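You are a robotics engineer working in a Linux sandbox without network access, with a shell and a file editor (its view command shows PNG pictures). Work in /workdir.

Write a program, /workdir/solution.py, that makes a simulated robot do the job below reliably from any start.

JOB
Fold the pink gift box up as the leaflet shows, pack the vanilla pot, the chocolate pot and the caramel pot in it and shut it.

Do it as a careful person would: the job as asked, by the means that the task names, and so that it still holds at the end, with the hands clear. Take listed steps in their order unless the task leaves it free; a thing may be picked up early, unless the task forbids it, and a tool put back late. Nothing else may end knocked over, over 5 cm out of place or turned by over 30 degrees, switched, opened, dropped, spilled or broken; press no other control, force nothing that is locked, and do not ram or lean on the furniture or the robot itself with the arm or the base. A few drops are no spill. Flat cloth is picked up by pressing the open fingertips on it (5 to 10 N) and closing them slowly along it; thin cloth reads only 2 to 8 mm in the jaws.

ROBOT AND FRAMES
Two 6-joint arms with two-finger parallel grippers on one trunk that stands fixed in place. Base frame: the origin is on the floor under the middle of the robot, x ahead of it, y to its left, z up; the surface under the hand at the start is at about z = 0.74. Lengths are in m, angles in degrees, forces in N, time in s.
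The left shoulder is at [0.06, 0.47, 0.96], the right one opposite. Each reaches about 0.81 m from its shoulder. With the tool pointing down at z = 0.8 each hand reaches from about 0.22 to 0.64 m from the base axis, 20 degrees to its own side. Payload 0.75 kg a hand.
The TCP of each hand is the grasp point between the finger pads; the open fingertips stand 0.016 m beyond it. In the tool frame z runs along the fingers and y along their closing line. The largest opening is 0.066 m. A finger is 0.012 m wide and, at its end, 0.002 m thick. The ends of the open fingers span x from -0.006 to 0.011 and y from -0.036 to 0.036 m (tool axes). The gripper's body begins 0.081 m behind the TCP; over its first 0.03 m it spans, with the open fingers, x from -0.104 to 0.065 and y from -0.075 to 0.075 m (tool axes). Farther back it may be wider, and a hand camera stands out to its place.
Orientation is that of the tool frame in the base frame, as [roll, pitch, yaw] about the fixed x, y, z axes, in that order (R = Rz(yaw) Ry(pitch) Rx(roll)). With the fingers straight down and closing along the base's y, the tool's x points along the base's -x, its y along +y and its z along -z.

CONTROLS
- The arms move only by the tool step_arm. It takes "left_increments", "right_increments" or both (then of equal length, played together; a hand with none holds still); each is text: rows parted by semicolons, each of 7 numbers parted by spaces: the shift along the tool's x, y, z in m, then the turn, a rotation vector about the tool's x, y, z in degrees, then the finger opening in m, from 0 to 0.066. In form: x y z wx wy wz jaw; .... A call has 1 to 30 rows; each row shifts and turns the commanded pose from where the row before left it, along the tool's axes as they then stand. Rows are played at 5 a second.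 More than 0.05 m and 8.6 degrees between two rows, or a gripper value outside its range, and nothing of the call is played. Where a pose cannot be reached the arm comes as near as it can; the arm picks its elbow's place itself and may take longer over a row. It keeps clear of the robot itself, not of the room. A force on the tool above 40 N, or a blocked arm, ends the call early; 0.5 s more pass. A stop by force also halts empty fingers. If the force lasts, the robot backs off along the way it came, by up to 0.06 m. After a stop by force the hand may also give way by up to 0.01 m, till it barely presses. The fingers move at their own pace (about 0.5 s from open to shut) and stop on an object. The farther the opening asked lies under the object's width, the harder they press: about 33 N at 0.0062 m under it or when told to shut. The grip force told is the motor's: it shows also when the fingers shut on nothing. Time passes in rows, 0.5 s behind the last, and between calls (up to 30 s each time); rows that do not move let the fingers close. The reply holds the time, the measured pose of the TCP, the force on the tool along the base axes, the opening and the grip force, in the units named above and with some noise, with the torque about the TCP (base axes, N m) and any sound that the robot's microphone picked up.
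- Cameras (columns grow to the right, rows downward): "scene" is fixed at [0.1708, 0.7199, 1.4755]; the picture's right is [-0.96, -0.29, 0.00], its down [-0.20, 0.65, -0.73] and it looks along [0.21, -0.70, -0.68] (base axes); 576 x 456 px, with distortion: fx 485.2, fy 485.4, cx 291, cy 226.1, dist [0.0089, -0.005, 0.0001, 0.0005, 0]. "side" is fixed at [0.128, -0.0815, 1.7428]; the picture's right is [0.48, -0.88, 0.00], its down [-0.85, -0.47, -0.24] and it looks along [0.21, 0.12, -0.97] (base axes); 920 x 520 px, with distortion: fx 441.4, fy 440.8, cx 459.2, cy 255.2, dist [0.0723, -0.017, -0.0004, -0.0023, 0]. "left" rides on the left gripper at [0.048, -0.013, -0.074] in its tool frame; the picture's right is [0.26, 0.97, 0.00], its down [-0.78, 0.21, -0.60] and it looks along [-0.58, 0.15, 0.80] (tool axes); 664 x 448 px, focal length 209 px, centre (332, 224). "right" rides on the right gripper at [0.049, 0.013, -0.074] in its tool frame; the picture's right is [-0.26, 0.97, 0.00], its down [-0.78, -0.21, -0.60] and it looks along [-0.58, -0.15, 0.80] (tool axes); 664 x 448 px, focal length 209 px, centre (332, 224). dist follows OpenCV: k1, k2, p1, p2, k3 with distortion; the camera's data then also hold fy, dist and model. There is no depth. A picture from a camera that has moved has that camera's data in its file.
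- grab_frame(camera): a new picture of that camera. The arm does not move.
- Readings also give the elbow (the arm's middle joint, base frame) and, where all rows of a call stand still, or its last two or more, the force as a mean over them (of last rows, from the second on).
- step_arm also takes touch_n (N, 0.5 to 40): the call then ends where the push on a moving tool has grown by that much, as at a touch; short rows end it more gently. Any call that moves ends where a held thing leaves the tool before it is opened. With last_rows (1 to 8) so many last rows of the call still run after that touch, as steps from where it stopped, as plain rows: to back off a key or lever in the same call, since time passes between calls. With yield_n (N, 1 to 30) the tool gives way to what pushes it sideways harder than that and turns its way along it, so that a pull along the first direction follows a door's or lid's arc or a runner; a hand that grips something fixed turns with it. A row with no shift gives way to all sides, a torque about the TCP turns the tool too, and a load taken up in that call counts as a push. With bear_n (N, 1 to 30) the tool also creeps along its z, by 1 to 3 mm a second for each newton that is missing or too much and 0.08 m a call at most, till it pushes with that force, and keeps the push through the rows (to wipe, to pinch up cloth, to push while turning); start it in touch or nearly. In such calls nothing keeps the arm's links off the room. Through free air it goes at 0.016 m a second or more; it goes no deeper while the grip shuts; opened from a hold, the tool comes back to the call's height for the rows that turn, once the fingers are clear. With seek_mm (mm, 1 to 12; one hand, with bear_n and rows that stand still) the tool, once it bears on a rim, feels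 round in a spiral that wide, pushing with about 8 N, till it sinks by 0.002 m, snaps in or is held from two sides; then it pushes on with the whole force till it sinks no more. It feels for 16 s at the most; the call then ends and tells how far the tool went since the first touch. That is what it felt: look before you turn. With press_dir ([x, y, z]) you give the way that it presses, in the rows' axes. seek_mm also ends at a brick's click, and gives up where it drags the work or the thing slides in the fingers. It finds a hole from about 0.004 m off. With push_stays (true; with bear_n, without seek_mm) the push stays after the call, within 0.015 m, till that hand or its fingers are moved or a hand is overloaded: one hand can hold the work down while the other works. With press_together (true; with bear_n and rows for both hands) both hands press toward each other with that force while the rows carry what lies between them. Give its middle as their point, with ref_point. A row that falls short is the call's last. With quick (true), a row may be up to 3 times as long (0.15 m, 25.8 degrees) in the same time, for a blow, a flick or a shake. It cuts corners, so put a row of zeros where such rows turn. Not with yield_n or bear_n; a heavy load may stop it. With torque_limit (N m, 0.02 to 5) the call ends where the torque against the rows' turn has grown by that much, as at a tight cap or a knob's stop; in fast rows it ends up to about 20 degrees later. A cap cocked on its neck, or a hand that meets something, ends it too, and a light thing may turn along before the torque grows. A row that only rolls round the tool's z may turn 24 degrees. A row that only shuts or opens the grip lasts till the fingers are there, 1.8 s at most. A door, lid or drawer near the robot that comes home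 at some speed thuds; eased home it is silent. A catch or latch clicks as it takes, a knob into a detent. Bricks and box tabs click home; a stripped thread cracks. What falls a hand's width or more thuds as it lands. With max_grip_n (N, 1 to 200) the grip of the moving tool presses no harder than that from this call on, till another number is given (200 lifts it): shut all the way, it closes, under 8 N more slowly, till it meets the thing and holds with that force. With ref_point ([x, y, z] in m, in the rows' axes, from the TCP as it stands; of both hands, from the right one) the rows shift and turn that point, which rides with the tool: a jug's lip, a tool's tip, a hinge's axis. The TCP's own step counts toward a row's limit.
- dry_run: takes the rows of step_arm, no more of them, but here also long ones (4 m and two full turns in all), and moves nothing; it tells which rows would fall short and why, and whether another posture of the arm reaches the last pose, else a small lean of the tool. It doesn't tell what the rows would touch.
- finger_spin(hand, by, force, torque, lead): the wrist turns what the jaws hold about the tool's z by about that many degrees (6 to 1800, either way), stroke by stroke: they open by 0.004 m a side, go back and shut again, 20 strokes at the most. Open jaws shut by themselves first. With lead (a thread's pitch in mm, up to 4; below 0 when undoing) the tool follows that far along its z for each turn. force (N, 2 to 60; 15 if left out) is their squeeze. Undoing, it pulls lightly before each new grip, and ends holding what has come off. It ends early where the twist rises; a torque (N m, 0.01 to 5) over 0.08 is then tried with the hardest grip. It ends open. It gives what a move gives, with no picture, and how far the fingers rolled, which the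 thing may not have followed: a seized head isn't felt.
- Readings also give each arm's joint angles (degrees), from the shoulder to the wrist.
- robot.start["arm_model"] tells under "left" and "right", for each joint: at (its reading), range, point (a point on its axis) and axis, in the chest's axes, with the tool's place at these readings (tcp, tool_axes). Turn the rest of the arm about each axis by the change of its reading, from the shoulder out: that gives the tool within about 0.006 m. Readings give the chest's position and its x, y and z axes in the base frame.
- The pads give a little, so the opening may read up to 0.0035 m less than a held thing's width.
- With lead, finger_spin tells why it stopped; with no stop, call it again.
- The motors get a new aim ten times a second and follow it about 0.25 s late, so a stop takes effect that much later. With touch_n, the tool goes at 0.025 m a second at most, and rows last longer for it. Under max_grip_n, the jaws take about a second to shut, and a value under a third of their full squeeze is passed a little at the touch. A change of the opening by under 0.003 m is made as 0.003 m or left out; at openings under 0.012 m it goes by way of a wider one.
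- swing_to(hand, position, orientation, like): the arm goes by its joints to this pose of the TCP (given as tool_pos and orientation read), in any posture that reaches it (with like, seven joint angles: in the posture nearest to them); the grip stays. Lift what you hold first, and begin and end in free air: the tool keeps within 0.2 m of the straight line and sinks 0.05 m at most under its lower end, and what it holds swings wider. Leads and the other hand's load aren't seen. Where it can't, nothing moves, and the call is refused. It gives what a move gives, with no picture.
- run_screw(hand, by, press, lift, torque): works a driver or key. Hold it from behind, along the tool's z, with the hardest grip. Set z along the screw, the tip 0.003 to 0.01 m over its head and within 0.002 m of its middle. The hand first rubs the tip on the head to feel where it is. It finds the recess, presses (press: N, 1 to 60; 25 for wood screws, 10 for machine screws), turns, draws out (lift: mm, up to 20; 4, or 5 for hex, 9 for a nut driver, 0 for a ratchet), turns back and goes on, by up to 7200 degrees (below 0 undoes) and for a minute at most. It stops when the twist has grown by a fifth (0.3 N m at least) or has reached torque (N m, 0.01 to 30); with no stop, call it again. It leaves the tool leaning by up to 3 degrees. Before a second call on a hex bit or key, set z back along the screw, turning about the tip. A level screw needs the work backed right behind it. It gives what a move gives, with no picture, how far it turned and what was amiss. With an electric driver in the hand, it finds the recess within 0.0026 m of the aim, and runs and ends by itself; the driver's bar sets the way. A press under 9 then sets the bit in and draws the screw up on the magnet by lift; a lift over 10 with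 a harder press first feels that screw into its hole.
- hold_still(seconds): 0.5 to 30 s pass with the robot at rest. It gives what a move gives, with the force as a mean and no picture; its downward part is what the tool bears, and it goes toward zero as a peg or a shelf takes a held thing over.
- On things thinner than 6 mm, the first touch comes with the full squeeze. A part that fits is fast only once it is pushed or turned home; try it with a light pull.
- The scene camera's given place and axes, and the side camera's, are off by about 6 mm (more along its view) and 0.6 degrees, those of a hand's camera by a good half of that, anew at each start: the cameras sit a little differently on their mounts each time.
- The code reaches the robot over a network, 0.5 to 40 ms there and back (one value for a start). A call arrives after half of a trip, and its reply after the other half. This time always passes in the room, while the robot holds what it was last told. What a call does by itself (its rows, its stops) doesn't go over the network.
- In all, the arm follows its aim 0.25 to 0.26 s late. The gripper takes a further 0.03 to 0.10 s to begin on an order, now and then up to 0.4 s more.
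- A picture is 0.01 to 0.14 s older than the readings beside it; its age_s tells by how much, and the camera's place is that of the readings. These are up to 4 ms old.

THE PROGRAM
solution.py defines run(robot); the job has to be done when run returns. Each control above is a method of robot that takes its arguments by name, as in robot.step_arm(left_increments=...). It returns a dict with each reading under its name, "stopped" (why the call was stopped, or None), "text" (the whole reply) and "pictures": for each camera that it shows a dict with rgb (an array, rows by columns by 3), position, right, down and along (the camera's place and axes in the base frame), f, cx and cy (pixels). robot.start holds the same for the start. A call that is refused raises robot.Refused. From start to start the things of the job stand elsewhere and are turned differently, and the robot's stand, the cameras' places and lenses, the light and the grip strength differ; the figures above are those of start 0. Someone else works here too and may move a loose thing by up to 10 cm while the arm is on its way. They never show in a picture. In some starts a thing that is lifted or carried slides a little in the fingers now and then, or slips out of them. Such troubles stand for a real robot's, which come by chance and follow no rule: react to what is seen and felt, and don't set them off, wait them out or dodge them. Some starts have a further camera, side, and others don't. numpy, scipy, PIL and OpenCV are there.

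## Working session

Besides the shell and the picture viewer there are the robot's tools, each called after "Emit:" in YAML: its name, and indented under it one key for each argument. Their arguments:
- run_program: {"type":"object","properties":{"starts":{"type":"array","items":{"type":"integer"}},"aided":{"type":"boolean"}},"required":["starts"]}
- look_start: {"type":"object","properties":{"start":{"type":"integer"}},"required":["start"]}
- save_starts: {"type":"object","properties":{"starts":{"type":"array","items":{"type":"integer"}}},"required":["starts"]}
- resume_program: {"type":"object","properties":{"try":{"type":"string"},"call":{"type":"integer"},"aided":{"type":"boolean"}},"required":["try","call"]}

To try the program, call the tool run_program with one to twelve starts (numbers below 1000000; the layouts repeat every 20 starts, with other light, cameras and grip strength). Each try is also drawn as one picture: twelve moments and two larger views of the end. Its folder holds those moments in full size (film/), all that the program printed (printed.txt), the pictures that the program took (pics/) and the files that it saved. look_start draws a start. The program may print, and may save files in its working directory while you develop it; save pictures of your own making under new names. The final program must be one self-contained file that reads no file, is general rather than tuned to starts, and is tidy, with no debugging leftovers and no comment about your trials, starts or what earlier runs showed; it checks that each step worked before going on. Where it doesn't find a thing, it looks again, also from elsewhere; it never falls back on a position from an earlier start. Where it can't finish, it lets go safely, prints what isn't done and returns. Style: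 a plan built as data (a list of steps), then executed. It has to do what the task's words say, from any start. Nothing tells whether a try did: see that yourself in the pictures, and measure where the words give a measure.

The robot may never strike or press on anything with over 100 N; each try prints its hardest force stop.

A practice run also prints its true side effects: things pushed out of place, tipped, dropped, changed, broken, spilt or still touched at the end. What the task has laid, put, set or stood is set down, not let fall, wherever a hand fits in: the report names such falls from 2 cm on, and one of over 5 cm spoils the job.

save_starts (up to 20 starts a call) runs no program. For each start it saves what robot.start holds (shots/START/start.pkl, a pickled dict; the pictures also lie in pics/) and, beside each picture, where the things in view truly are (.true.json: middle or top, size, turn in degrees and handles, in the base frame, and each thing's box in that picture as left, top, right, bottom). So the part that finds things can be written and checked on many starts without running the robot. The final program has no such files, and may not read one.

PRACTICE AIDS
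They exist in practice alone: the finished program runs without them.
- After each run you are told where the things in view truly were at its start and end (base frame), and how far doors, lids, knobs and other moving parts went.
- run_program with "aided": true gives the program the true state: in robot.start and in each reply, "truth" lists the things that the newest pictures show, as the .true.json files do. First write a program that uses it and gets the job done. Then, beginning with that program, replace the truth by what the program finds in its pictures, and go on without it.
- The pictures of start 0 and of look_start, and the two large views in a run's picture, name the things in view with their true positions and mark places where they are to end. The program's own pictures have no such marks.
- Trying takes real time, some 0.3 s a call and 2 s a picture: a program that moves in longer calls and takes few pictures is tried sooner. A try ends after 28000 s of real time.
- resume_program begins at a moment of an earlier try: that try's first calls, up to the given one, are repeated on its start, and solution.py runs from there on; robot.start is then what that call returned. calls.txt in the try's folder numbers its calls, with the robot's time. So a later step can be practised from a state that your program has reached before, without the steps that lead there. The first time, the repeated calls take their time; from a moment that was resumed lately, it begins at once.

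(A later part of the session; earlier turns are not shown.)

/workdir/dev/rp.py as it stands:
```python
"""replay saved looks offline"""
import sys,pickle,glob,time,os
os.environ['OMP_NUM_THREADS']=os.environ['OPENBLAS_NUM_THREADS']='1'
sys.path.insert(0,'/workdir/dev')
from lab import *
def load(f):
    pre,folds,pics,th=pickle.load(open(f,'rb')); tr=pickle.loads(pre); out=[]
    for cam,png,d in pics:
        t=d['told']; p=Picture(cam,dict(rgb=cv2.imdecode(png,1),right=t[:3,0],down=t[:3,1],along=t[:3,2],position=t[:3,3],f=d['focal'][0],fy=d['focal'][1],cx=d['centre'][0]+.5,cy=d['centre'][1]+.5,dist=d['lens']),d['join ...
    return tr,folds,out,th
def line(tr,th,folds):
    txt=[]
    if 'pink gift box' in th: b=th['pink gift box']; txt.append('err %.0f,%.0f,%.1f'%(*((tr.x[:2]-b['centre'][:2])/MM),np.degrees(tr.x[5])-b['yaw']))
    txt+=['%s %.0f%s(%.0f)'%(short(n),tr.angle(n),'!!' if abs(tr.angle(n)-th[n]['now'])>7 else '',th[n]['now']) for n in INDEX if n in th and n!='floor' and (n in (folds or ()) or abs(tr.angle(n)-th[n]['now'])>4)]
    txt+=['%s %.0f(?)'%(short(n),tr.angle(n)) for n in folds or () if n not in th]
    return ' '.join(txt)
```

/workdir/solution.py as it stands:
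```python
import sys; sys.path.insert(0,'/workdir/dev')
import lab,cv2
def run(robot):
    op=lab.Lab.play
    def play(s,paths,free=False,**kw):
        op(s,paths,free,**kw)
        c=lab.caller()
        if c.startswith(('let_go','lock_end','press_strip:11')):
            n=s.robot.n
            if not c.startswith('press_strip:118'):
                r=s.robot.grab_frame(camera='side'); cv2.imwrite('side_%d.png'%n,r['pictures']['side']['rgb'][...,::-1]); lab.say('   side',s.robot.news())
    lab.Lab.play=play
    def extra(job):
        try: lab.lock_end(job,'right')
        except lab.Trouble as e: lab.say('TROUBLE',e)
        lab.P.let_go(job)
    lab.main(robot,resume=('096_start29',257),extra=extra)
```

```bash
cd /workdir && cat src/p7_pots.py src/p8_lid.py src/p9_plan.py
```

```text
from p6_ends import *


# ---------------------------------------------------------------- the pots

# Each pot's place along the box (mm), and how far the hand leans to reach it.
BERTHS = {"vanilla": (-59, 28), "chocolate": (0, 18), "caramel": (59, 8)}
ON_BOARD, ON_FLOOR = TABLE_Z + POT_HEIGHT + np.array([BOARD_HEIGHT, CARD])


def box_point(job, place):
    return job.aim_at(frame(place)).point


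def in_box(job, place):
    return (np.abs(box_point(job, place)[:2]) < (105, 51)).all()


def caps_around(job, picture, middle, reach):
    """Pot caps on the board, on the table or in the box, best first."""
    tracker, caps = job.tracker, []
    eye, poses = tracker.eye(picture)[:3, 3], tracker.poses()
    found = [cap for z in (ON_BOARD, ON_FLOOR) for cap in tracker.caps_in(picture, np.r_[middle[:2], z], reach, 0.55)]
    for cap in sorted(found, key=lambda cap: -cap.score - 0.15 * (cap.place[2] == ON_BOARD)):
        hidden = ray_hits(poses, eye, cap.place[None]).min() < 1
        afloat = cap.place[2] == ON_BOARD and in_box(job, cap.place)
        if not (hidden or afloat) and all(norm(cap.place - other.place) > 35 * MM for other in caps):
            caps.append(cap)
    return caps


def find_pots(job):
    """Find the three pots and tell them apart by their caps: vanilla is palest, chocolate darkest."""
    for shift in (None, (0, 0, 70), (-30, 70, 40), (60, 20, 70), (-60, 0, 100)):
        if shift:
            job.travel(RIGHT, job.parking(RIGHT).moved(*shift))
        caps = caps_around(job, job.look(RIGHT), np.array([0.4, -0.17]), 0.2)[:3]
        if len(caps) == 3:
            caps.sort(key=lambda cap: cap.colour[0] - cap.colour[1])
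            job.tracker.pots = {name: cap.place for name, cap in zip(("chocolate", "caramel", "vanilla"), caps)}
            return
    raise Trouble("not all three pots are in sight")


def sight_pots(job, name, reach=0.13):
    """Look around a pot. Each keeps a cap that is still at its place, and this one gets the nearest left.
    Gives the pots that were seen."""
    pots, seen = job.tracker.pots, set()
    places = [cap.place for cap in caps_around(job, job.look(RIGHT), pots[name], reach)]
    for within, names in ((20 * MM, BERTHS), (2 * reach, [name]), (120 * MM, BERTHS)):
        for pot in names:
            gaps = [norm(place - pots[pot]) for place in places]
            if pot not in seen and min(gaps, default=np.inf) < within:
                pots[pot] = places.pop(int(np.argmin(gaps)))
                seen.add(pot)
    return seen


def pot_aim(cap, axes):
    return Aim(cap - 9 * W + 8 * axes[:, 2], axes)


def best_grasp(job, name):
    """The grasp, turned about the pot's axis, that the arm reaches and that leaves most room for the fingers."""
    tracker, chain = job.tracker, job.chains[RIGHT]
    cap, axes = box_point(job, tracker.pots[name]), tool_axes(90, BERTHS[name][1])
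    points = np.vstack([tracker.faces()] + [place + POT_SKIN for pot, place in tracker.pots.items() if pot != name])

    def cost(spin):
        tool = job.spot(pot_aim(cap, turn(np.radians(spin) * W) @ axes)).pose @ inv(TIP)
        hover = frame(45 * MM * W) @ tool
        joints, miss = job.joints_for(RIGHT, hover @ TIP, chain.posture(hover))
        room = min(clearance(pose, 66 * MM, points) for pose in (tool, hover)) / MM
        return abs(spin) / 20 - min(room, 12) + 5 * miss / MM + max(20 - np.degrees(joints[4]), 0) / 2

    return pot_aim(cap, turn(np.radians(min(range(-90, 91, 15), key=cost)) * W) @ axes)


def hover_over(job, name):
    """Hover over a pot till two looks agree on its place; look from higher up if it isn't there."""
    pots, height = job.tracker.pots, 70
    for _ in range(8):
        job.travel(RIGHT, best_grasp(job, name).moved(w=height).opened(66))
        before = pots[name]
        if name not in sight_pots(job, name, 0.06 + height * MM):
            height = min(height + 50, 170)
        elif height == 40 and norm((pots[name] - before)[:2]) < 3 * MM:
            return
        else:
            height = 40
    raise Trouble(f"the {name} pot is not in sight")


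def grip_pot(job, name):
    grasp = pot_aim(box_point(job, job.tracker.pots[name]), job.here(RIGHT).axes)
    job.engaged[RIGHT] = "pot"
    job.glide(RIGHT, grasp.moved(w=25))
    job.settle(RIGHT, grasp, step=10)
    if job.gap_to(RIGHT, grasp) > 4:
        raise Trouble(f"the fingers don't get down beside the {name} pot")
    job.go(RIGHT, *[grasp.opened(jaw) for jaw in (58, 30, 30, 30, 30, 30)], max_grip_n=25)
    if not 44 < job.width(RIGHT) < 52:
        raise Trouble(f"the {name} pot is not between the fingers")
    return grasp


def carry_pot(job, name, way, cap):
    """Take a gripped pot along a way, see how far it has slid in the fingers, and lower it till it stands."""
    tracker, down = job.tracker, pot_aim(cap, way[-1].axes)
    job.go(RIGHT, job.here(RIGHT).moved(w=8), way[0], step=12)
    job.glide(RIGHT, *way[1:])
    tracker.pots[name] = held = apply(tracker.desk(), (job.here(RIGHT).point + cap - down.point) * MM)
    picture = job.look(RIGHT)
    if job.width(RIGHT) < 44:
        raise Slip(f"the {name} pot has left the fingers")
    found = [(seen.score, slid) for slid in range(0, 16, 3)
             for seen in tracker.caps_in(picture, held - slid * MM * W, 4 * MM, 0.4)]
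    down = down.moved(w=max(max(found, default=(0, 0))[1] - 2, 0))
    job.settle(RIGHT, down.moved(w=52))
    job.feel_way(RIGHT, down.moved(w=32), step=8)
    job.glide(RIGHT, down.moved(w=10))
    job.go(RIGHT, down, down.moved(w=-2).pushing(3), step=3)
    tracker.pots[name] = apply(tracker.desk(), cap * MM)
    here = job.here(RIGHT)
    job.go(RIGHT, *[here.opened(56)] * 4)
    job.go(RIGHT, here.moved(w=30), here.moved(w=85), step=12)
    job.engaged[RIGHT] = None


def move_pot(job, name):
    """Take a pot in over the right end wall to its place, clear of its neighbour; put it back if that fails."""
    pots, (u, lean) = job.tracker.pots, BERTHS[name]
    neighbours = [box_point(job, pots[pot])[0] for pot in job.packed if BERTHS[pot][0] < u]
    cap = np.array([min(max([u] + [other + 58 for other in neighbours]), u + 8), 1, (CARD + POT_HEIGHT) / MM])
    origin, above = box_point(job, pots[name]), pot_aim(cap, tool_axes(90, lean)).moved(w=70)
    entry = [] if in_box(job, pots[name]) else [above.moved(u=max(origin[0], 190) - cap[0])]
    grasp = grip_pot(job, name)
    way = [grasp.moved(w=above.point[2] - grasp.point[2]), *entry, above]
    try:
        carry_pot(job, name, way, cap)
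    except Trouble:
        if job.width(RIGHT) < 44:
            pots[name] = np.r_[job.tip(RIGHT)[:2, 3], ON_BOARD]
        elif job.width(RIGHT) < 52:
            here = job.here(RIGHT)
            carry_pot(job, name, [here.moved(w=above.point[2] - here.point[2]), *entry, way[0]], origin)
        raise


def in_berth(job, name):
    u, v, _ = box_point(job, job.tracker.pots[name])
    return abs(u - BERTHS[name][0]) < 12 and -11 < v < 27


def pack_pot(job, name):
    """Pack a pot. It and those before it must be seen standing in their places, out of the way of the lid's flaps."""
    wanted = list(BERTHS)[:list(BERTHS).index(name) + 1]
    job.park(LEFT)
    for pot in wanted:
        if pot not in job.packed:
            hover_over(job, pot)
            if not in_berth(job, pot):
                move_pot(job, pot)
            seen = sight_pots(job, pot)
            job.packed = {other for other in job.packed | ({pot} & seen) if in_berth(job, other)}
    if len(job.packed) < len(wanted):
        raise Trouble("a pot is not seen standing in its place")
from p7_pots import *


# ---------------------------------------------------------------- the lid

def lid_frame(angle):
    """The lid's hinge, the way along the lid from it, and its inner side."""
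    return np.array([0, 51, 56.55]), W * cos(angle) - V * sin(angle), -W * sin(angle) - V * cos(angle)


def wing_frame(hand, lid, angle):
    """A point on a wing's hinge, the way out along the wing, and its outer side."""
    foot, along, inner = lid_frame(lid)
    out = SIDE[hand] * U
    return foot + 97.5 * out + 67 * along, out * cos(angle) + inner * sin(angle), out * sin(angle) - inner * cos(angle)


def fold_wings(job):
    """Pinch both wings and fold first one, then the other well past square."""
    def aim(hand, lid, angle):
        point, out, _ = wing_frame(hand, lid, angle)
        return Aim(point + 29 * out, axes_from(cos(35) * lid_frame(lid)[1] + sin(35) * out, out), 0)

    def present(hand):
        return aim(hand, job.angle("lid"), job.angle(hand + " wing"))

    for hand in HANDS:
        job.approach(hand, present(hand).back(60).opened(66))
    job.engaged = dict.fromkeys(HANDS, "pinch")
    for length in (30, 0, 0):
        job.both({hand: [present(hand).back(length).opened(40)] for hand in HANDS}, free=True)
    job.pinch(HANDS, present)
    state = job.angle("lid"), job.angle("left wing"), job.angle("right wing")
    for goal in ((-17, 55, 55), (-12, 115, 55), (-12, 55, 55), (-12, 55, 115), (-17, 68, 68)):
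        job.both({hand: [aim(hand, angles[0], angles[1 + i]) for angles in ramp(state, goal, 5)]
                  for i, hand in enumerate(HANDS)})
        state = goal
        if max(goal) > 90:
            job.wait(6)
    job.both({hand: [aim(hand, -17, 68).opened(jaw).back(length) for jaw, length in ((10, 0), (30, 0), (30, 60), (66, 70))]
              for hand in HANDS})
    job.engaged = dict.fromkeys(HANDS)
    job.look(*HANDS, folds={"lid": -24, "left wing": 68, "right wing": 68})


def fold_tuck(job):
    """Pinch the tuck flap and fold it well past square, leaning the lid back to keep within the wrist's range."""
    def aim(lid, angle):
        foot, along, _ = lid_frame(lid)
        out = lid_frame(lid + angle)[1]
        return Aim(foot + 99.2 * along - 50 * U + 39 * out, axes_from(out - U, U), 0)

    job.park(RIGHT)
    job.approach(LEFT, aim(job.angle("lid"), job.angle("tuck")).back(60).opened(66))
    lid, start = job.angle("lid"), job.angle("tuck")
    job.engaged[LEFT] = "pinch"
    job.settle(LEFT, aim(lid, start).back(30).opened(40), aim(lid, start).opened(40))
    job.pinch([LEFT], lambda _: aim(lid, start))
    job.go(LEFT, *[aim(np.interp(angle, [0, 45, 112], [lid, lid - 10, -70]), angle) for angle in ramp(start, 112, 5)])
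    job.wait(6)
    job.go(LEFT, *[aim(*both) for both in ramp((-70, 112), (-33, 65), 5)])
    job.withdraw(LEFT, 55)
    job.tracker.loosen(3 * MM)
    job.inspect(LEFT, lid=-33, tuck=64)


def behind_lid(lid, twist):
    """The left hand with one fingertip behind the lid; with less twist the other one comes in on the wing."""
    foot, along, inner = lid_frame(lid)
    axes = tool_axes(90 - twist, -35, 6)
    return Aim(foot + 60 * along - 2.5 * inner - 82 * U - 21 * jaw_line(axes, V), axes, 42)


def enter_wings(job, end=50):
    """Swing the lid forward with both wings pressed in, till they are inside the end walls. The left hand stays."""
    def on_wing(lid, angle, gap=0):
        point, out, outer = wing_frame(RIGHT, lid, angle)
        return Aim(point + 34 * out + (3 + gap) * outer, tool_axes(0, 36, 8), 0)

    job.park(RIGHT)
    upright = behind_lid(0, 65)
    job.approach(LEFT, upright.moved(-50, 110, 45).opened(66))
    job.glide(LEFT, upright.moved(0, 110, -6))
    job.engaged[LEFT] = "lid"
    job.glide(LEFT, upright.moved(0, 30, -6), behind_lid(5, 65), step=8)
    job.tracker.expect("lid", max(job.angle("lid"), 0), 5)
    job.approach(RIGHT, on_wing(5, 68, 20).back(50).opened(66))
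    job.engaged[RIGHT] = "push"
    job.glide(RIGHT, on_wing(5, 68, 10))
    state = 5, 65, 60
    for goal in ((8, 25, 100), (20, 25, 100), (35, 25, 100), (end, 42, 85)):
        states = ramp(state, goal, 4)
        job.both({LEFT: [behind_lid(lid, twist) for lid, twist, _ in states],
                  RIGHT: [on_wing(lid, wing) for lid, _, wing in states]}, free=True)
        state = goal
    job.go(RIGHT, on_wing(end, 85, 20), on_wing(end, 85, 40).moved(w=70).opened(66))
    job.engaged[RIGHT] = None
    job.look(RIGHT, "scene", folds={"lid": end - 6, "left wing": 88, "right wing": 88})


def tucked_in(job):
    """Inside the front wall the tuck flap hangs about straight down; outside it springs out."""
    return job.angle("lid") > 62 and job.angle("lid") + job.angle("tuck") > 162


def enter_tuck(job, end=72):
    """Squeeze lid and tuck flap together between the fingertips, and lower them till the flap is inside the front wall."""
    def aim(lid, angle):
        foot, along, inner = lid_frame(lid)
        _, out, under = lid_frame(lid + angle)
        corner = foot + 99.2 * along + 22 * U
        on_lid, on_flap = corner - 36 * along - 0.75 * inner, corner + np.interp(lid, [56, 72], [27, 22]) * out - 0.75 * under
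        return Aim((on_lid + on_flap) / 2, axes_from(cos(10) * np.cross(U, unit(on_lid - on_flap)) + sin(10) * U, U),
                   norm(on_lid - on_flap))

    def by_lid_finger(lid, jaw):
        foot, along, inner = lid_frame(lid)
        axes = tool_axes(90, 10, np.interp(jaw, [46, 66], [-14, -7]))
        return Aim(foot + 22 * U + 63 * along - 0.75 * inner - jaw / 2 * jaw_line(axes, V), axes, jaw)

    if tucked_in(job):
        return
    if job.engaged[LEFT] != "lid" and job.angle("lid") < 40:
        enter_wings(job)
    job.approach(RIGHT, aim(50, job.angle("tuck")).back(60).opened(66))
    start = job.angle("tuck")
    job.glide(RIGHT, aim(50, start).back(15).opened(66))
    job.engaged[RIGHT] = "lid"
    job.glide(RIGHT, aim(50, start).opened(66), aim(50, start))
    job.park(LEFT)
    state = 50, start
    for goal in ((50, 85), (50, 102), (50, 119), (56, 119), (64, 117), (end, 113), (end, 113)):
        job.feel_way(RIGHT, *[aim(*both) for both in ramp(state, goal, 4)])
        state = goal
    job.glide(RIGHT, by_lid_finger(end, 46), by_lid_finger(end, 56), by_lid_finger(end, 66))
    job.glide(RIGHT, *[by_lid_finger(lid, 66) for lid in ramp(end, 82, 3)])
    job.inspect(RIGHT, lid=78, tuck=99)
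    if not tucked_in(job):
        raise Trouble("the tuck flap is not inside the front wall")


def press_lid(job):
    """Press the lid's front edge down flush with the walls."""
    def aim(lid):
        foot, along, inner = lid_frame(lid)
        return Aim(foot + 15 * U + 87 * along - 1.5 * inner, tool_axes(90, 10, -3), 0)

    enter_tuck(job)
    start = min(job.angle("lid") - 6, 80)
    job.travel(RIGHT, aim(start).moved(w=35))
    job.engaged[RIGHT] = "push"
    job.feel_way(RIGHT, *[aim(lid) for lid in (start, *ramp(start, 86, 2))], step=6)
    job.go(RIGHT, aim(88.5).pushing(1), aim(90).pushing(3), *[aim(90.6).pushing(5)] * 10, step=2)
    job.withdraw(RIGHT, 80)
    for hand in HANDS:
        job.park(hand)
    job.wait(SET_SECONDS)
    job.look(*HANDS, "scene", folds={"lid": 90, "tuck": 90})
    if not tucked_in(job):
        raise Trouble("the lid has not stayed in")
from p8_lid import *


# ---------------------------------------------------------------- the plan

# least: the angles that these folds must be seen to keep before the step counts as done.
Step = namedtuple("Step", "text action arguments least tries", defaults=((), {}, 4))
FOLDING_ACTIONS = (pry, fold_front, raise_back, crease_back, fold_ear, stand_wall)

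PLAN = [
    Step("find the blank", find_blank),
    Step("find the pots", find_pots),
    Step("slide the blank between the hands", drag_blank),
    Step("start the front wall", pry, ("front", (-40, -106.8), -V, 38, 12), {"front": 11}, 8),
    Step("raise the front wall", fold_front, (), {"front": 72}),
    Step("start the left wing", pry, ("left wing", (-146.8, 169), -U, 28, 6), {"left wing": 11}, 8),
    Step("start the left end", pry, ("left inner", (-221, 22), -U, 42, 6), {"left inner": 14}, 8),
    Step("start the right end", pry, ("right inner", (221, -22), U, 42, 6), {"right inner": 14}, 8),
    Step("lift the back wall", raise_back, (), {"back": 30}),
    Step("raise the back wall", crease_back, (), {"back": 64}),
    *[Step(f"fold in the {hand} {wall} ear", fold_ear, (hand, wall), {f"{hand} {wall} ear": 72})
      for hand in HANDS for wall in ("back", "front")],
    Step("stand the front wall upright", stand_wall, ("front",), {"front": 81}),
    Step("raise the right end wall", raise_end, (RIGHT,), {"right outer": 28}),
    Step("lock the right end wall", lock_end, (RIGHT,), {"right outer": 85}),
    Step("raise the left end wall", raise_end, (LEFT,), {"left outer": 28}),
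    Step("lock the left end wall", lock_end, (LEFT,), {"left outer": 85}),
    Step("slide the box to the pots", slide_to_pots),
    *[Step(f"pack the {name} pot", pack_pot, (name,)) for name in BERTHS],
    Step("fold the lid's wings", fold_wings, (), {"left wing": 52, "right wing": 52}),
    Step("fold the tuck flap", fold_tuck, (), {"tuck": 48}),
    Step("put the wings inside the end walls", enter_wings, (), {"lid": 33, "left wing": 80, "right wing": 80}),
    Step("put the tuck flap inside the front wall", enter_tuck),
    Step("press the lid shut", press_lid, (), {"lid": 87}),
]


def let_go(job):
    """Take both hands off the box, whatever they were doing."""
    for hand in HANDS:
        for action in (job.withdraw, job.park):
            try:
                action(hand)
            except Trouble as trouble:
                print(f"  while letting go: {trouble}")


def carry_out(job, step):
    """Try a step till it is seen to have worked; False if it never is."""
    for _ in range(step.tries):
        try:
            if step.action in FOLDING_ACTIONS and off_place(job, FOLDING_PLACE, 22 * MM, 9):
                drag_blank(job)
            step.action(job, *step.arguments)
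        except Trouble as trouble:
            print(f"  {step.text}: {trouble}")
            let_go(job)
            job.tracker.loosen(5 * MM)
            with suppress(Trouble):
                job.look(*HANDS, "scene", folds={name: job.angle(name) for name in {*step.least, *job.tracker.bent_folds()}})
            continue
        short = [name for name, least in step.least.items() if job.angle(name) < least]
        if not short:
            return True
        print(f"  {step.text}: not folded far enough: {', '.join(short)}")
    return False


def run(robot):
    job = Worker(robot)
    for number, step in enumerate(PLAN):
        if not carry_out(job, step):
            let_go(job)
            print("Not done:", "; ".join(left.text for left in PLAN[number:]))
            return
        print("Done:", step.text)
```

```bash
cd /workdir && time python3 dev/fk.py 2 27 2>&1 | tail -40; cat dev/stub.py; cat dev/lab.py
```

```text
STEP 7 start the right end 56 392
   pry:76 8 r gap=-11
STEP 8 lift the back wall 70 517
   raise_back:151 2 l gap=4
STEP 9 raise the back wall 84 658
   crease_back:175 8 r gap=-4
   crease_back:179 7 l gap=-3
STEP 10 fold in the left back ear 98 780
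STEP 11 fold in the left front ear 114 872
STEP 12 fold in the right back ear 127 920
   fold_ear:203 8 r gap=-4
STEP 13 fold in the right front ear 145 1030
STEP 14 stand the front wall upright 158 1079
   stand_wall:227 8 l gap=-0
   stand_wall:227 45 hands/base 11
   stand_wall:230 4 hands/base 11
   stand_wall:231 6 hands/base 11
STEP 15 raise the right end wall 171 1176
STEP 16 lock the right end wall 191 1299
   lock_end:133 7 l gap=5
   lock_end:145 6 r gap=2
STEP 17 raise the left end wall 231 1548
   raise_end:57 8 l gap=-1
STEP 18 lock the left end wall 249 1645
   lock_end:133 8 r gap=1
   lock_end:145 6 l gap=2
STEP 19 slide the box to the pots 288 1881
STEP 20 pack the vanilla pot 288 1881
   hover_over:83 8 r gap=1
STEP 21 pack the chocolate pot 304 1993
STEP 22 pack the caramel pot 318 2060
STEP 23 fold the lid's wings 332 2128
STEP 24 fold the tuck flap 350 2235
STEP 25 put the wings inside the end walls 362 2321
STEP 26 put the tuck flap inside the front wall 376 2390
   enter_tuck:130 6 l gap=2
   enter_tuck:137 6 r gap=-7
STEP 27 press the lid shut 394 2467
   press_lid:154 6 r gap=-3
end 403 2521
import sys; sys.path.insert(0,'/workdir/dev')
import lab
def run(robot): lab.main(robot)
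"""Debug harness: logs estimate against truth, marks step boundaries, resumes. The program itself never sees the truth."""
import sys,pickle,glob,time,traceback,os
sys.path.insert(0,'/workdir/src')
import p9_plan as P
from p9_plan import *
np.set_printoptions(suppress=True,linewidth=220,precision=1)
def tname(n): return n.replace('pink gift box ','').replace(' flap','').replace('wall top','top').replace('lid wing','wing').replace(' wall','')
def short(n): return {'front':'F','back':'B','lid':'L','tuck':'T'}.get(n) or ''.join(w[0] for w in n.split())
def overlay(tr,p):
    im=np.clip((p.rgb[...,::-1]/255.)**.8*255,0,255).astype(np.uint8).copy()
    if p.clear is None: p.clear=tr.clear_view(p)
    e=cv2.Canny((p.clear*255).astype(np.uint8),50,100)>0; im[e]=(0,160,255)
    point,pixel,across,panel,on=tr.rims_in_view(p)
    for q,o in zip(pixel,on): cv2.circle(im,tuple(int(round(a*16)) for a in q),12,(255,255,0) if o else (0,255,0),-1,cv2.LINE_AA,4)
    return cv2.rotate(im,cv2.ROTATE_180) if p.camera in HANDS else im
class Spy:
    def __init__(s,robot): s.r=robot; s.start=robot.start; s.Refused=robot.Refused; s.n=0; s.th={}; s.shown={}; s.seen=[]; s.note(robot.start)
    def note(s,r):
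        if 'truth' in r: s.seen=[]
        for t in r.get('truth',[]): n=tname(t['name']); s.th[n]=t; s.seen.append(n)
    def __getattr__(s,k):
        f=getattr(s.r,k)
        def g(**kw):
            try: r=f(**kw)
            except s.Refused as e: s.n+=1; say(s.n,'REFUSED',k,str(e)[:150]); raise
            s.n+=1; s.note(r)
            extra=[l for l in r['text'].split('\n') if not l.startswith(('clock','left','right','chest','stops so'))]
            if extra and k!='grab_frame': say(s.n,'TEXT',[e[:130] for e in extra])
            return r
        return g
    def news(s):
        out=[]; b=s.th.get('pink gift box')
        if b:
            v=np.r_[np.array(b['centre'])*1000,b['yaw'],b['tilt']]
            if np.abs(v-s.shown.get('box',0)).max()>1.5: s.shown['box']=v; out.append('box %d,%d,%d %d t%d'%tuple(v.round()))
        for n in sorted(s.th):
            t=s.th[n]
            if 'now' in t and abs(t['now']-s.shown.get(n,0))>1.5: s.shown[n]=t['now']; out.append('%s=%.0f'%(short(n),t['now']))
            if n.endswith(' pot'):
                v=np.r_[np.array(t['centre'])*1000,t['tilt']]
                if np.abs(v-s.shown.get(n,0)).max()>2.5: s.shown[n]=v; out.append(n[:3]+' %d,%d,%d t%d'%tuple(v.round()))
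        return ' '.join(out)
OUT=[None]
def say(*a): print(*a,file=OUT[0])
def caller():
    for f in traceback.extract_stack()[::-1]:
        if any(k in f.filename for k in('p5_','p6_','p7_','p8_','p9_')): return '%s:%d'%(f.name,f.lineno)
    return ''
class Lab(Worker):
    def play(s,paths,free=False,**kw):
        try: Worker.play(s,paths,free,**kw)
        finally:
            D=s.tracker.desk(); txt=[]
            for h in paths:
                a=s.arms[h]; g=inv(D)@s.tracker.tool(h,paths[h][-1][0])@TIP; t=inv(D)@s.tip(h); Q=np.degrees([p[0] for p in paths[h]])
                txt.append(h[0]+' %.0f,%.0f,%.0f'%tuple(g[:3,3]/MM)+' e%.1f,%.1f,%.1f'%tuple((t-g)[:3,3]/MM)+' j%.1f/%.0f'%(a.width/MM,a.grip)+(' F%.0f,%.0f,%.0f'%tuple(D[:3,:3].T@a.force) if a.push.any() else '')+(' q5=%.0f'%Q[:,4].min() if Q[:,4].min()<12 else '')+(' q3=%.0f'%Q[:,2].min() if Q[:,2].min()<27 else ''))
            say(s.robot.n,caller(),*txt,'|',s.robot.news())
    def straight_path(s,*a,**k):
        path,miss=Worker.straight_path(s,*a,**k)
        if miss>.001: say('MISS %.1f'%(miss/MM),caller())
        return path,miss
    def picture(s,c):
        p=Worker.picture(s,c); p.n=s.robot.n; s.fresh.append(p); return p
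    def look(s,*cams,folds=()):
        s.fresh=[]; pre=pickle.dumps(s.tracker); r=Worker.look(s,*cams,folds=folds); s.report(pre,folds); return r
    def report(s,pre=None,folds=None):
        tr=s.tracker; th=s.robot.th; txt=[]
        for p in s.fresh: cv2.imwrite('ov_%03d_%s.jpg'%(p.n,p.camera),overlay(tr,p)); txt.append('%s %d/%d'%(p.camera[0],p.matches[:,1].sum(),len(p.matches)))
        if pre: pickle.dump((pre,folds,[(p.camera,cv2.imencode('.png',p.rgb)[1],{k:getattr(p,k) for k in('joints','jaws','told','focal','centre','lens')}) for p in s.fresh],{n:th[n] for n in s.robot.seen}),open('look_%03d.pkl'%s.robot.n,'wb'))
        if 'pink gift box' in th:
            b=th['pink gift box']; txt.append('err %.0f,%.0f,%.1f'%(*((tr.x[:2]-b['centre'][:2])/MM),np.degrees(tr.x[5])-b['yaw']))
            txt+=['%s %.0f%s(%.0f)'%(short(n),tr.angle(n),'!!' if abs(tr.angle(n)-th[n]['now'])>7 else '',th[n]['now']) for n in INDEX if n in th and n!='floor' and (n in (folds or ()) or (n in s.robot.seen and abs(tr.angle(n)-th[n]['now'])>4))]
        else: txt+=['box %.0f,%.0f,%.0f'%(*(tr.x[:2]/MM),np.degrees(tr.x[5]))]+['%s %.0f'%(short(n),tr.angle(n)) for n in folds or ()]
        say(s.robot.n,'look',caller(),*txt,'|',s.robot.news()); s.fresh=[]
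def main(robot,resume=None,last=None,first=None,extra=None):
    OUT[0]=open('out.txt','w',buffering=1); spy=Spy(robot); states={}; Lab.fresh=[]; P.print=lambda *a:(say('>>',*a),print(*a))
    if resume:
        states=pickle.load(open(glob.glob(f'/workdir/runs/{resume[0]}*/states.pkl')[0],'rb')); st,th,k=pickle.loads(states[resume[1]])
        job=Lab.__new__(Lab); job.__dict__.update(st); job.tracker.__dict__.setdefault('loose',BROAD.copy()); job.packed=set(job.packed); job.robot=spy; job.reply=robot.start; spy.n=resume[1]; spy.th={**th,**spy.th}; states={c:v for c,v in states.items() if c<=resume[1]}
    else: job=Lab(spy); k=0
    if first is not None: k=first
    if extra: return extra(job)
    for i in range(k,len(PLAN) if last is None else last+1):
        step=PLAN[i]; states[spy.n]=pickle.dumps(({a:v for a,v in job.__dict__.items() if a not in('robot','reply','fresh')},spy.th,i)); pickle.dump(states,open('states.pkl','wb'))
        say('== STEP',i,step.text,'@',spy.n,time.strftime('%M:%S'))
        try: ok=carry_out(job,step)
        except Exception: say(traceback.format_exc()); return
        if job.fresh: job.report()
        if step.action in(find_pots,pack_pot): say('pots',*[n[:3]+' %.0f,%.0f,%.0f'%tuple((p-spy.th[n+' pot']['centre'])/MM-(0,0,21.5)) for n,p in job.tracker.pots.items() if n+' pot' in spy.th])
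        if not ok: say('== FAILED',i,step.text); let_go(job); return
    states[spy.n]=pickle.dumps(({a:v for a,v in job.__dict__.items() if a not in('robot','reply','fresh')},spy.th,i+1)); pickle.dump(states,open('states.pkl','wb'))
    say('== END @',spy.n,time.strftime('%M:%S'))
real	0m41.672s
user	0m41.404s
sys	0m0.216s
```

```bash
cd /workdir && cat src/p5_skills.py src/p6_ends.py
```

```text
from p4_worker import *


# ---------------------------------------------------------------- the flat blank

FOLDING_PLACE, PACKING_PLACE = (0.346, 0.176), (0.346, 0.06)
SET_SECONDS = 8
FLOOR_HOLDS = {"flat": Aim((75, 25, 1), tool_axes(-70, 22, -10), 0, 14),
               RIGHT: Aim((75, -8, 1), tool_axes(180, 22, -10), 0, 16),
               LEFT: Aim((-55, 0, 1), tool_axes(90, -8, -3), 0, 14)}


def find_blank(job):
    """Find the flat blank and set the cameras by it; from the parking places if it doesn't show from here."""
    tracker = job.tracker
    for attempt in range(2):
        pictures = [job.picture(camera) for camera in (*HANDS, "scene")]
        before = tracker.belief()
        for picture in pictures[:2]:
            tracker.seat_camera(picture)
        tracker.search_box(pictures)
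        if tracker.update(pictures, 45) > 0.7:
            return
        tracker.believe(before)
        job.both({hand: [job.parking(hand).moved(w=60 + 40 * attempt)] for hand in HANDS}, slack=np.inf)
    raise Trouble("the blank is not in sight")


def off_place(job, place, shift, swing):
    """Whether the box lies farther than that from a place, or more turned than that from square."""
    return distance(job.tracker.desk(), frame((*place, TABLE_Z), turn(-np.pi / 2 * W)), shift, swing) > 1


def drag_blank(job):
    """Slide the blank under two shut hands to where both arms reach all of it."""
    def hold(hand):
        aims = [Aim((142 * SIDE[hand], 0, 1.5), tool_axes(0, lean * SIDE[hand], 3), 0)
                for lean in ((8, 20, 32) if hand == LEFT else (18, 26, 34, 42))]
        return next((aim for aim in aims if job.reaches(hand, aim.moved(w=100))), aims[-1])

    for hand in HANDS:
        if job.angle("front") > 5:
            job.travel(hand, hold(hand).moved(w=100).opened(66))
    for _ in range(8):
        holds = {hand: hold(hand) for hand in HANDS}
        for height, jaw in ((100, 66), (30, 40)):
            job.both({hand: [aim.moved(w=height).opened(jaw)] for hand, aim in holds.items()}, free=True, slack=30)
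            before = job.tracker.desk()
            job.look(*HANDS)
            if height == 30 and not off_place(job, FOLDING_PLACE, 7 * MM, 2.5):
                return
            if distance(job.tracker.desk(), before, 20 * MM, 6) > 1:
                job.both({hand: [job.here(hand).moved(w=100 - height)] for hand in HANDS}, slack=30)
                break
        else:
            job.both({hand: [aim.moved(w=12)] for hand, aim in holds.items()}, free=True)
            job.both({hand: [aim, aim.pushing(7)] for hand, aim in holds.items()}, step=6)
            job.slide_box(FOLDING_PLACE, press=7, drag=5)
            job.both({hand: [aim, aim.moved(w=15)] for hand, aim in holds.items()})
    raise Trouble("the blank does not stay in place")


def pry(job, name, edge, outward, roll, grip):
    """Start a flap that lies flat: one fingertip stands on the card, the other nips the flap's
    edge, and the hand rolls about the first."""
    heel = np.array([*edge, 0]) - 65.5 * outward
    upright = tool_axes(90 if outward[1] else 0)

    def aim(width, angle, lift=0):
        way = outward * cos(angle) + W * sin(angle)
        return Aim(heel + way * (2 + width / 2) + lift * W, turn(np.cross(outward, W) * np.radians(angle)) @ upright, width)

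    if edge[0] < 0:
        job.hold_floor(RIGHT, FLOOR_HOLDS["flat"])
    else:
        job.park(RIGHT)
    job.approach(LEFT, aim(66, 0, 50))
    for angle in (-1.4, -2.2, -0.8, -2.8):
        job.settle(LEFT, aim(66, angle, 9), tries=2, max_grip_n=grip)
        job.engaged[LEFT] = "pry"
        job.go(LEFT, aim(66, angle, 1.5), aim(66, angle).pushing(14), step=4)
        press = 14 + np.clip(27 - norm(job.arms[LEFT].force), -5, 5)
        job.go(LEFT, aim(66, angle).pushing(press))
        job.squeeze(LEFT, 42)
        width = job.width(LEFT)
        if width > 56:
            break
        job.go(LEFT, aim(width, angle, 7))
    for angles, least in ((np.r_[ramp(angle, 1, 0.3), ramp(1, 3, 0.5), ramp(3, 14, 1)], 56),
                          (ramp(14, roll, 1.5), 47), ([roll] * 16, 47)):
        if job.width(LEFT) > least:
            job.go(LEFT, *[aim(width - 7 * (a / 42) ** 2, a).opened(42).pushing(press) for a in angles])
            angle = angles[-1]
    width = job.width(LEFT)
    wider = min(width + 7, 66)
    job.go(LEFT, aim(width, angle, 0.5).pushing(0.3 * press), aim(wider, angle, 4), aim(wider, angle, 10),
           aim(wider, angle / 2, 45), aim(66, 0, 70))
    job.engaged[LEFT] = None
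    job.inspect(LEFT, **{name: max(angle / 2, 0)})


# ---------------------------------------------------------------- front and back walls, ears

def wall_frame(wall, angle):
    """The foot of a long wall at that angle, the way up it, and its inner side."""
    way = V if wall == "back" else -V
    return 51 * way + 0.75 * W, way * cos(angle) + W * sin(angle), W * cos(angle) - way * sin(angle)


def fold_front(job):
    """Push the front wall well past upright with one finger, so that it springs back to about upright."""
    axes = tool_axes(90, -20, -3)

    def aim(angle, gap=0, force=0):
        foot, up, inner = wall_frame("front", angle)
        hang = np.interp(angle, [20, 50], [8, 13]) * wall_frame("front", max(angle, 90))[1]
        tip = foot + 55.8 * up - hang - np.interp(angle, [20, 90, 150], [0, 0.75, 3.3]) * inner + 22 * U - gap * V
        return Aim(tip + 33 * jaw_line(axes, V), axes, 66, force * inner + np.interp(angle, [30, 70], [3, 0]) * V * (force > 0))

    job.hold_floor(RIGHT, FLOOR_HOLDS["flat"])
    job.approach(LEFT, aim(job.angle("front"), 7).moved(w=60))
    start = max(job.angle("front"), 13)
    job.glide(LEFT, aim(start, 7).moved(w=15))
    job.settle(LEFT, aim(start, 7))
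    job.engaged[LEFT] = "push"
    job.go(LEFT, aim(start, 0, 0.5), step=4)
    job.go(LEFT, *[aim(angle, 0, np.interp(angle, [20, 160], [1, 4])) for angle in ramp(start, 151, 3)])
    job.wait(SET_SECONDS)
    job.go(LEFT, *[aim(angle, 0, 1) for angle in ramp(151, 100, 4)], aim(95, 8))
    for side in HANDS:
        job.tracker.expect(side + " front ear", -11, 4)
    job.inspect(LEFT, front=86)


def from_left(angle, tilt, rise=0):
    """Tool axes that come from the left at a sheet that slopes up to the back, with the jaws across it."""
    _, up, inner = wall_frame("back", angle)
    return axes_from(cos(rise) * (sin(tilt) * up - cos(tilt) * U) + sin(rise) * inner, up)


def raise_back(job):
    """Slip a finger under the left wing and on under the lid, and swing lid and back wall upright."""
    def aim(angle, u=-80):
        _, up, inner = wall_frame("back", angle)
        axes = from_left(angle, np.interp(angle, [0, 90], [0, 35]), np.interp(angle, [0, 45, 90], [36, 18, 12]))
        return Aim((u, 51, 6 * cos(angle)) + 115 * up + 30 * jaw_line(axes, inner), axes, 60)

    job.hold_floor(RIGHT, FLOOR_HOLDS[RIGHT])
    start = job.angle("back") * (job.angle("back") > 6)
    job.approach(LEFT, aim(start, -168).moved(w=35))
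    job.settle(LEFT, aim(start, -160), tries=3)
    job.engaged[LEFT] = "push"
    job.go(LEFT, aim(start), step=8)
    job.go(LEFT, *[aim(angle) for angle in ramp(start, 90, 5)])
    job.wait(SET_SECONDS)
    job.go(LEFT, *[aim(angle) for angle in ramp(90, 50, 5)], aim(50, -140))
    job.tracker.expect("left wing", job.angle("left wing"), 8)
    job.inspect(LEFT, back=48)


def crease_back(job):
    """Pinch the lid near its hinge and fold the back wall far over; the lid bends back and stays out of the way."""
    def aim(angle, lid, effort=0):
        foot, up, inner = wall_frame("back", angle)
        push = np.interp(angle, [50, 100, 128, 151], [0, 4.5, 4, 0]) * inner - np.interp(angle, [65, 90, 128, 151], [0, 11, 8, 0]) * W
        return Aim(foot + 55.8 * up - 84 * U + 20 * wall_frame("back", angle + lid)[1], from_left(angle + lid, 40), 0, effort * push)

    job.hold_floor(RIGHT, FLOOR_HOLDS[RIGHT])
    job.approach(LEFT, aim(job.angle("back"), job.angle("lid")).opened(60).back(90))
    start, lid = job.angle("back"), job.angle("lid")
    job.engaged[LEFT] = "pinch"
    job.settle(LEFT, aim(start, lid).opened(50))
    job.pinch([LEFT], lambda _: aim(start, lid))
    job.go(LEFT, *[aim(*both, 1) for both in ramp((start, lid), (128, -62), 3)])
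    job.park(RIGHT)
    job.go(LEFT, *[aim(*both, 1) for both in ramp((128, -62), (151, -65), 3)])
    job.wait(SET_SECONDS)
    job.go(LEFT, *[aim(*both) for both in ramp((151, -65), (82, -37), 3)])
    job.withdraw(LEFT, 100, wider=48)
    job.tracker.loosen(4 * MM)
    job.tracker.expect("left wing", 12, 6)
    job.inspect(LEFT, back=80, lid=-37)


def fold_ear(job, hand, wall):
    """Push an ear well past its place with the shut fingers while the other hand pins the floor."""
    name, out = f"{hand} {wall} ear", SIDE[hand] * U

    def aim(angle, gap=0):
        foot, up, inner = wall_frame(wall, job.angle(wall))
        along, outer = out * cos(angle) + inner * sin(angle), out * sin(angle) - inner * cos(angle)
        point = (foot + 103.5 * out + np.interp(angle, [0, 150], [29, 25]) * up
                 + np.interp(angle, [0, 50], [41, 38]) * along + (4.5 + gap) * outer)
        if wall == "front":
            axes = tool_axes(95, SIDE[hand] * 22, np.interp(angle, [0, 130], [0, 4]))
        elif hand == LEFT:
            axes = tool_axes(105, np.interp(angle, [0, 60], [-40, -36]), np.interp(angle, [0, 130], [-10, -20]))
        else:
            axes = tool_axes(70, np.interp(angle, [0, 90], [36, 22]), np.interp(angle, [0, 130], [0, -20]))
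        return Aim(point, axes, 0)

    if job.engaged[hand]:
        job.park(hand)
    job.hold_floor(OTHER[hand], FLOOR_HOLDS[OTHER[hand]])
    job.approach(hand, aim(job.angle(name), 10).back(70).opened(66))
    start = job.angle(name)
    job.glide(hand, aim(start, 10).back(40))
    job.engaged[hand] = "push"
    job.settle(hand, aim(start, 10))
    for first, last in ((start, max(start, 60)), (max(start, 60), 100), (100, 150)):
        job.glide(hand, *[aim(angle) for angle in ramp(first, last, 8)])
    job.wait(SET_SECONDS)
    job.glide(hand, *[aim(angle) for angle in ramp(150, 90, 8)], aim(90, 10))
    job.inspect(hand, **{name: 85, wall: min(job.angle(wall), 78 if wall == "front" else 70)})


def stand_wall(job, wall):
    """Pinch a long wall's left ear and bring the wall upright; the back wall is held there, and with it the box."""
    back = wall == "back"

    def aim(angle):
        foot, up, inner = wall_frame(wall, angle)
        lean = -14 + 0.9 * (92 - angle) if back else 2 - 0.9 * (92 - angle)
        return Aim(foot - 103.5 * U + (9 if back else 30) * up + 32.5 * inner, tool_axes(180, 0, lean), 0)

    job.park(RIGHT)
    job.approach(LEFT, aim(job.angle(wall)).moved(w=95 if back else 75).opened(66), folds=(wall, f"left {wall} ear"))
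    start, end = min(job.angle(wall), 88), 95
    job.engaged[LEFT] = "pinch"
    job.settle(LEFT, *[aim(start).moved(w=height).opened(32) for height in (55, 20, 0)])
    job.pinch([LEFT], lambda _: aim(start))
    job.go(LEFT, *[aim(angle).pushing(4 * (angle - start) / (end - start)) for angle in ramp(start, end, 2)])
    job.tracker.expect(f"left {wall} ear", 90, 2)
    if back:
        job.go(LEFT, job.here(LEFT).pushing(14))
        job.tracker.expect(wall, 92, 2)
        job.engaged[LEFT] = "ear"
    else:
        job.wait(SET_SECONDS)
        job.go(LEFT, aim(90))
        job.inspect(LEFT, front=87)
from p5_skills import *


# ---------------------------------------------------------------- the end walls
# These moves lie in a plane across the end: places are (outward from the box's middle, up), in mm.

def slope(angle):
    return np.array([cos(angle), sin(angle)])


def end_aim(hand, tip, width, lean, push=0):
    """The outer fingertip at a place, the other a width inward of it, the hand leaning outward."""
    side = SIDE[hand]
    forward = np.interp(lean, [0, 28, 44], [-13, -2, 0]) if hand == LEFT else np.interp(lean, [0, 20, 44], [-18, -8, 2])
    out, up = np.array(tip) - width / 2 * slope(-lean)
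    axes = turn(side * np.radians(lean) * V) @ tool_axes(0, 0, forward)
    return Aim(np.array([side * out, -8 if hand == LEFT else 0, up]), axes, width, push)


def ridge(outer, top):
    """Where the top strip meets the inner wall, for these angles of outer wall and strip."""
    return np.array([105.8, 0.75]) + 55.9 * slope(outer) + 5 * slope(outer + top)


def clamp_end(job, hand, push=12):
    """Grip a locked end wall low down, which presses it home and holds the box."""
    def aim(height, jaw):
        return end_aim(hand, (103.3, height), 0, 0).opened(jaw)

    if job.engaged[hand] != "end":
        job.approach(hand, aim(95, 66))
        job.engaged[hand] = "end"
        job.glide(hand, aim(70, 30), aim(20, 30))
        job.go(hand, aim(8, 30), aim(5, 12), aim(3, 12).pushing(min(push, 4)))
        job.go(hand, *[aim(3, 0).pushing(min(push, 6))] * 3, aim(2, 0).pushing(push), max_grip_n=200)


def hold_for_end(job, hand):
    """The other hand holds the box: by the back ear while no end is locked, then by the locked end."""
    if hand == LEFT:
        clamp_end(job, RIGHT)
    elif job.engaged[LEFT] != "ear":
        stand_wall(job, "back")


def raise_end(job, hand):
    """Scoop the inner wall up, pinch it and pull the outer wall up by it."""
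    def scoop(angle):
        return end_aim(hand, ridge(np.interp(angle, [25, 63], [0, 4]), 5) + 54.3 * slope(angle) - 17 * slope(63), 30, 27)

    def pull(outer):
        inner = np.interp(outer, [4, 40, 80], [63, 75, 90])
        return end_aim(hand, ridge(outer, 5) + 39 * slope(inner), 0, 90 - inner)

    hold_for_end(job, hand)
    start = end_aim(hand, (230, 7), 30, 27)
    job.approach(hand, start.moved(w=100).opened(66))
    job.glide(hand, start.moved(w=15))
    job.settle(hand, start)
    job.engaged[hand] = "pinch"
    job.go(hand, *[scoop(angle) for angle in ramp(22, 63, 4)],
           *[end_aim(hand, ridge(4, 5) + 39 * slope(63), width, 27) for width in (20, 10, 1)],
           pull(4), pull(4), pull(4), max_grip_n=200)
    if not 0.4 < job.width(hand) < 4:
        raise Trouble(f"the {hand} hand missed the inner wall")
    job.go(hand, *[pull(angle) for angle in ramp(4, 80, 4)])
    if hand == RIGHT:
        job.slide_box(PACKING_PLACE, press=2)
        job.go(LEFT, job.here(LEFT).pushing(14))
    job.wait(SET_SECONDS)
    job.go(hand, *[pull(angle) for angle in ramp(80, 48, 6)], pull(48).opened(40))
    job.withdraw(hand, 40)
    job.inspect(hand, **{hand + " outer": 42, hand + " inner": 25})


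def roll_over(job, hand):
    """Push the outer wall upright and the inner wall over and down, then squeeze the two together."""
    def by_inner_tip(out, up, width, lean):
        return end_aim(hand, (out, up) + width * slope(-lean), width, lean)

    if job.angle(hand + " inner") < 50:
        legs = [[(195, 72, 0, 25)], [(170, 74, 0, 25), (150, 84, 0, 27), (130, 90, 0, 30)],
                [(112, 91, 20, 36), (96, 87, 45, 44)], [(83, 77, 54, 44), (74, 66, 46, 34)]]
    else:
        legs = [[(122, 78, 60, 44)], [(92, 82, 60, 44), (71, 77, 54, 40)]]
    job.travel(hand, by_inner_tip(*legs[0][0]).moved(w=50))
    job.engaged[hand] = "push"
    for leg in legs + [[(69, 55, 41, 20), (69, 44, 39, 8)]]:
        job.glide(hand, *[by_inner_tip(*place) for place in leg], step=6, swing=4)
    for way in ([end_aim(hand, (107.5, 38), width, 0) for width in (32, 26, 20, 15, 10)],
                [end_aim(hand, (106.8, 38), 6, 0).opened(0)] * 6):
        with suppress(Slip):    # the inner wall may give way under the finger
            job.go(hand, *way, max_grip_n=200)
    if job.width(hand) > 6:
        job.squeeze(hand, 0)
    if not 4 < job.width(hand) < 8:
        raise Trouble("the double wall is not between the fingers")


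def press_strip(job, hand):
    """The inner finger keeps the inner wall over its slot while the outer one swings up on the ridge and presses it down."""
    out, clicks, held = SIDE[hand] * U, job.clicks, job.here(hand).point

    def aim(swing, width, height, share=1, reach=0):
        body = unit(W - share * 0.29 * out - (0.3 + share * 0.17) * V)
        across = out * cos(swing + reach) + V * sin(swing + reach)
        span = width * unit(across * body[2] - W * (across @ body))
        inner = held[0] * U + (reach - 3 - 4.8 * sin(swing)) * out + np.interp(sin(swing), [0, 1], [held[1], -17]) * V + height * W
        return Aim(inner + span / 2, axes_from(body, SIDE[hand] * np.cross(span, body)), width, 4 * out)

    job.go(hand, aim(0, 6, 38, 0).opened(0))
    job.go(hand, *[aim(swing, np.interp(swing, [0, 55], [10, 58]), np.interp(swing, [30, 70], [38, 42]), min(swing / 25, 1))
                   for swing in ramp(0, 84, 4)], aim(84, 58, 42))
    job.go(hand, aim(84, 58, 36), aim(84, 58, 35).pushing(3 * out - 6 * W), step=2)
    for reach in (2, 4, 0):
        if job.clicks == clicks:
            job.go(hand, *[aim(84, 58, 34, reach=reach).pushing(2 * out - 8 * W)] * 4)
            job.bear_down(hand, aim(84, 58, 33, reach=reach), 34)
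    job.go(hand, aim(84, 58, 34).pushing(0), aim(84, 58, 42, reach=-4).pushing(0), job.here(hand).moved(w=25).pushing(0))


def lock_end(job, hand):
    """Roll the inner wall over and press the strip down till the tab clicks into the floor."""
    rests = {LEFT: Aim((-140, 0, 1.5), tool_axes(0, -12, 3), 0, 12), RIGHT: Aim((104, 0, 57.5), tool_axes(-90, 18, -5), 0, 12)}
    tracker, clicks = job.tracker, job.clicks
    hold_for_end(job, hand)
    if hand == RIGHT:
        job.go(LEFT, job.here(LEFT).pushing(6))
    try:
        roll_over(job, hand)
        for name, angle in (("outer", 89), ("top", 50), ("inner", 130)):
            tracker.expect(f"{hand} {name}", angle, 2)
        job.hold_floor(OTHER[hand], rests[OTHER[hand]])
        job.look(*HANDS)
        press_strip(job, hand)
    finally:
        for name, angle in (("outer", 52), ("top", 40), ("inner", 72)):
            tracker.expect(f"{hand} {name}", angle, 6)
    if job.clicks == clicks:
        raise Trouble("the tab has not clicked")
    for name, angle in (("outer", 89.5), ("top", 92), ("inner", 88), ("front ear", 90), ("back ear", 90)):
        tracker.lock(f"{hand} {name}", angle)
    for name in ("front", "back"):
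        tracker.lock(name, 89.5)
    job.inspect(hand)


def slide_to_pots(job):
    """Take the box by both ends to where the right hand reaches all of its floor, unless it stands there."""
    if off_place(job, PACKING_PLACE, 16 * MM, 5):
        for hand in HANDS:
            clamp_end(job, hand, push=2)
        job.slide_box(PACKING_PLACE, press=2)
        for hand in HANDS:
            job.withdraw(hand, 100)
        job.inspect(RIGHT)
        if off_place(job, PACKING_PLACE, 20 * MM, 7):
            raise Trouble("the box has not come along")
```

```bash
cd /workdir && cp dev/stub.py solution.py && rm -rf dev/src_098 && cp -r src dev/src_098 && cat dev/sm.sh
```

```text
#!/bin/bash
# summary of a run: sm.sh 091
for d in /workdir/runs/$1_*; do echo "--- $(basename $d) $(tail -1 $d/out.txt | cut -c1-100)"; awk '/== STEP/{st=$3} /^>>/{print "  ["st"]",last,substr($0,6,125)} /!!/{s=$0; n=gsub(/[a-zA-Z]+ -?[0-9]+!!\(-?[0-9]+\)/,"<&>",s); o=""; while(match(s,/<[^>]*>/)){o=o substr(s,RSTART,RLENGTH); s=substr(s,RSTART+RLENGTH)}; if(o!=po) print "  ["st"]",$1,o; po=o} /Error/{print} /^[0-9]/{last=$1}' $d/out.txt | head -${2:-14}; done
```

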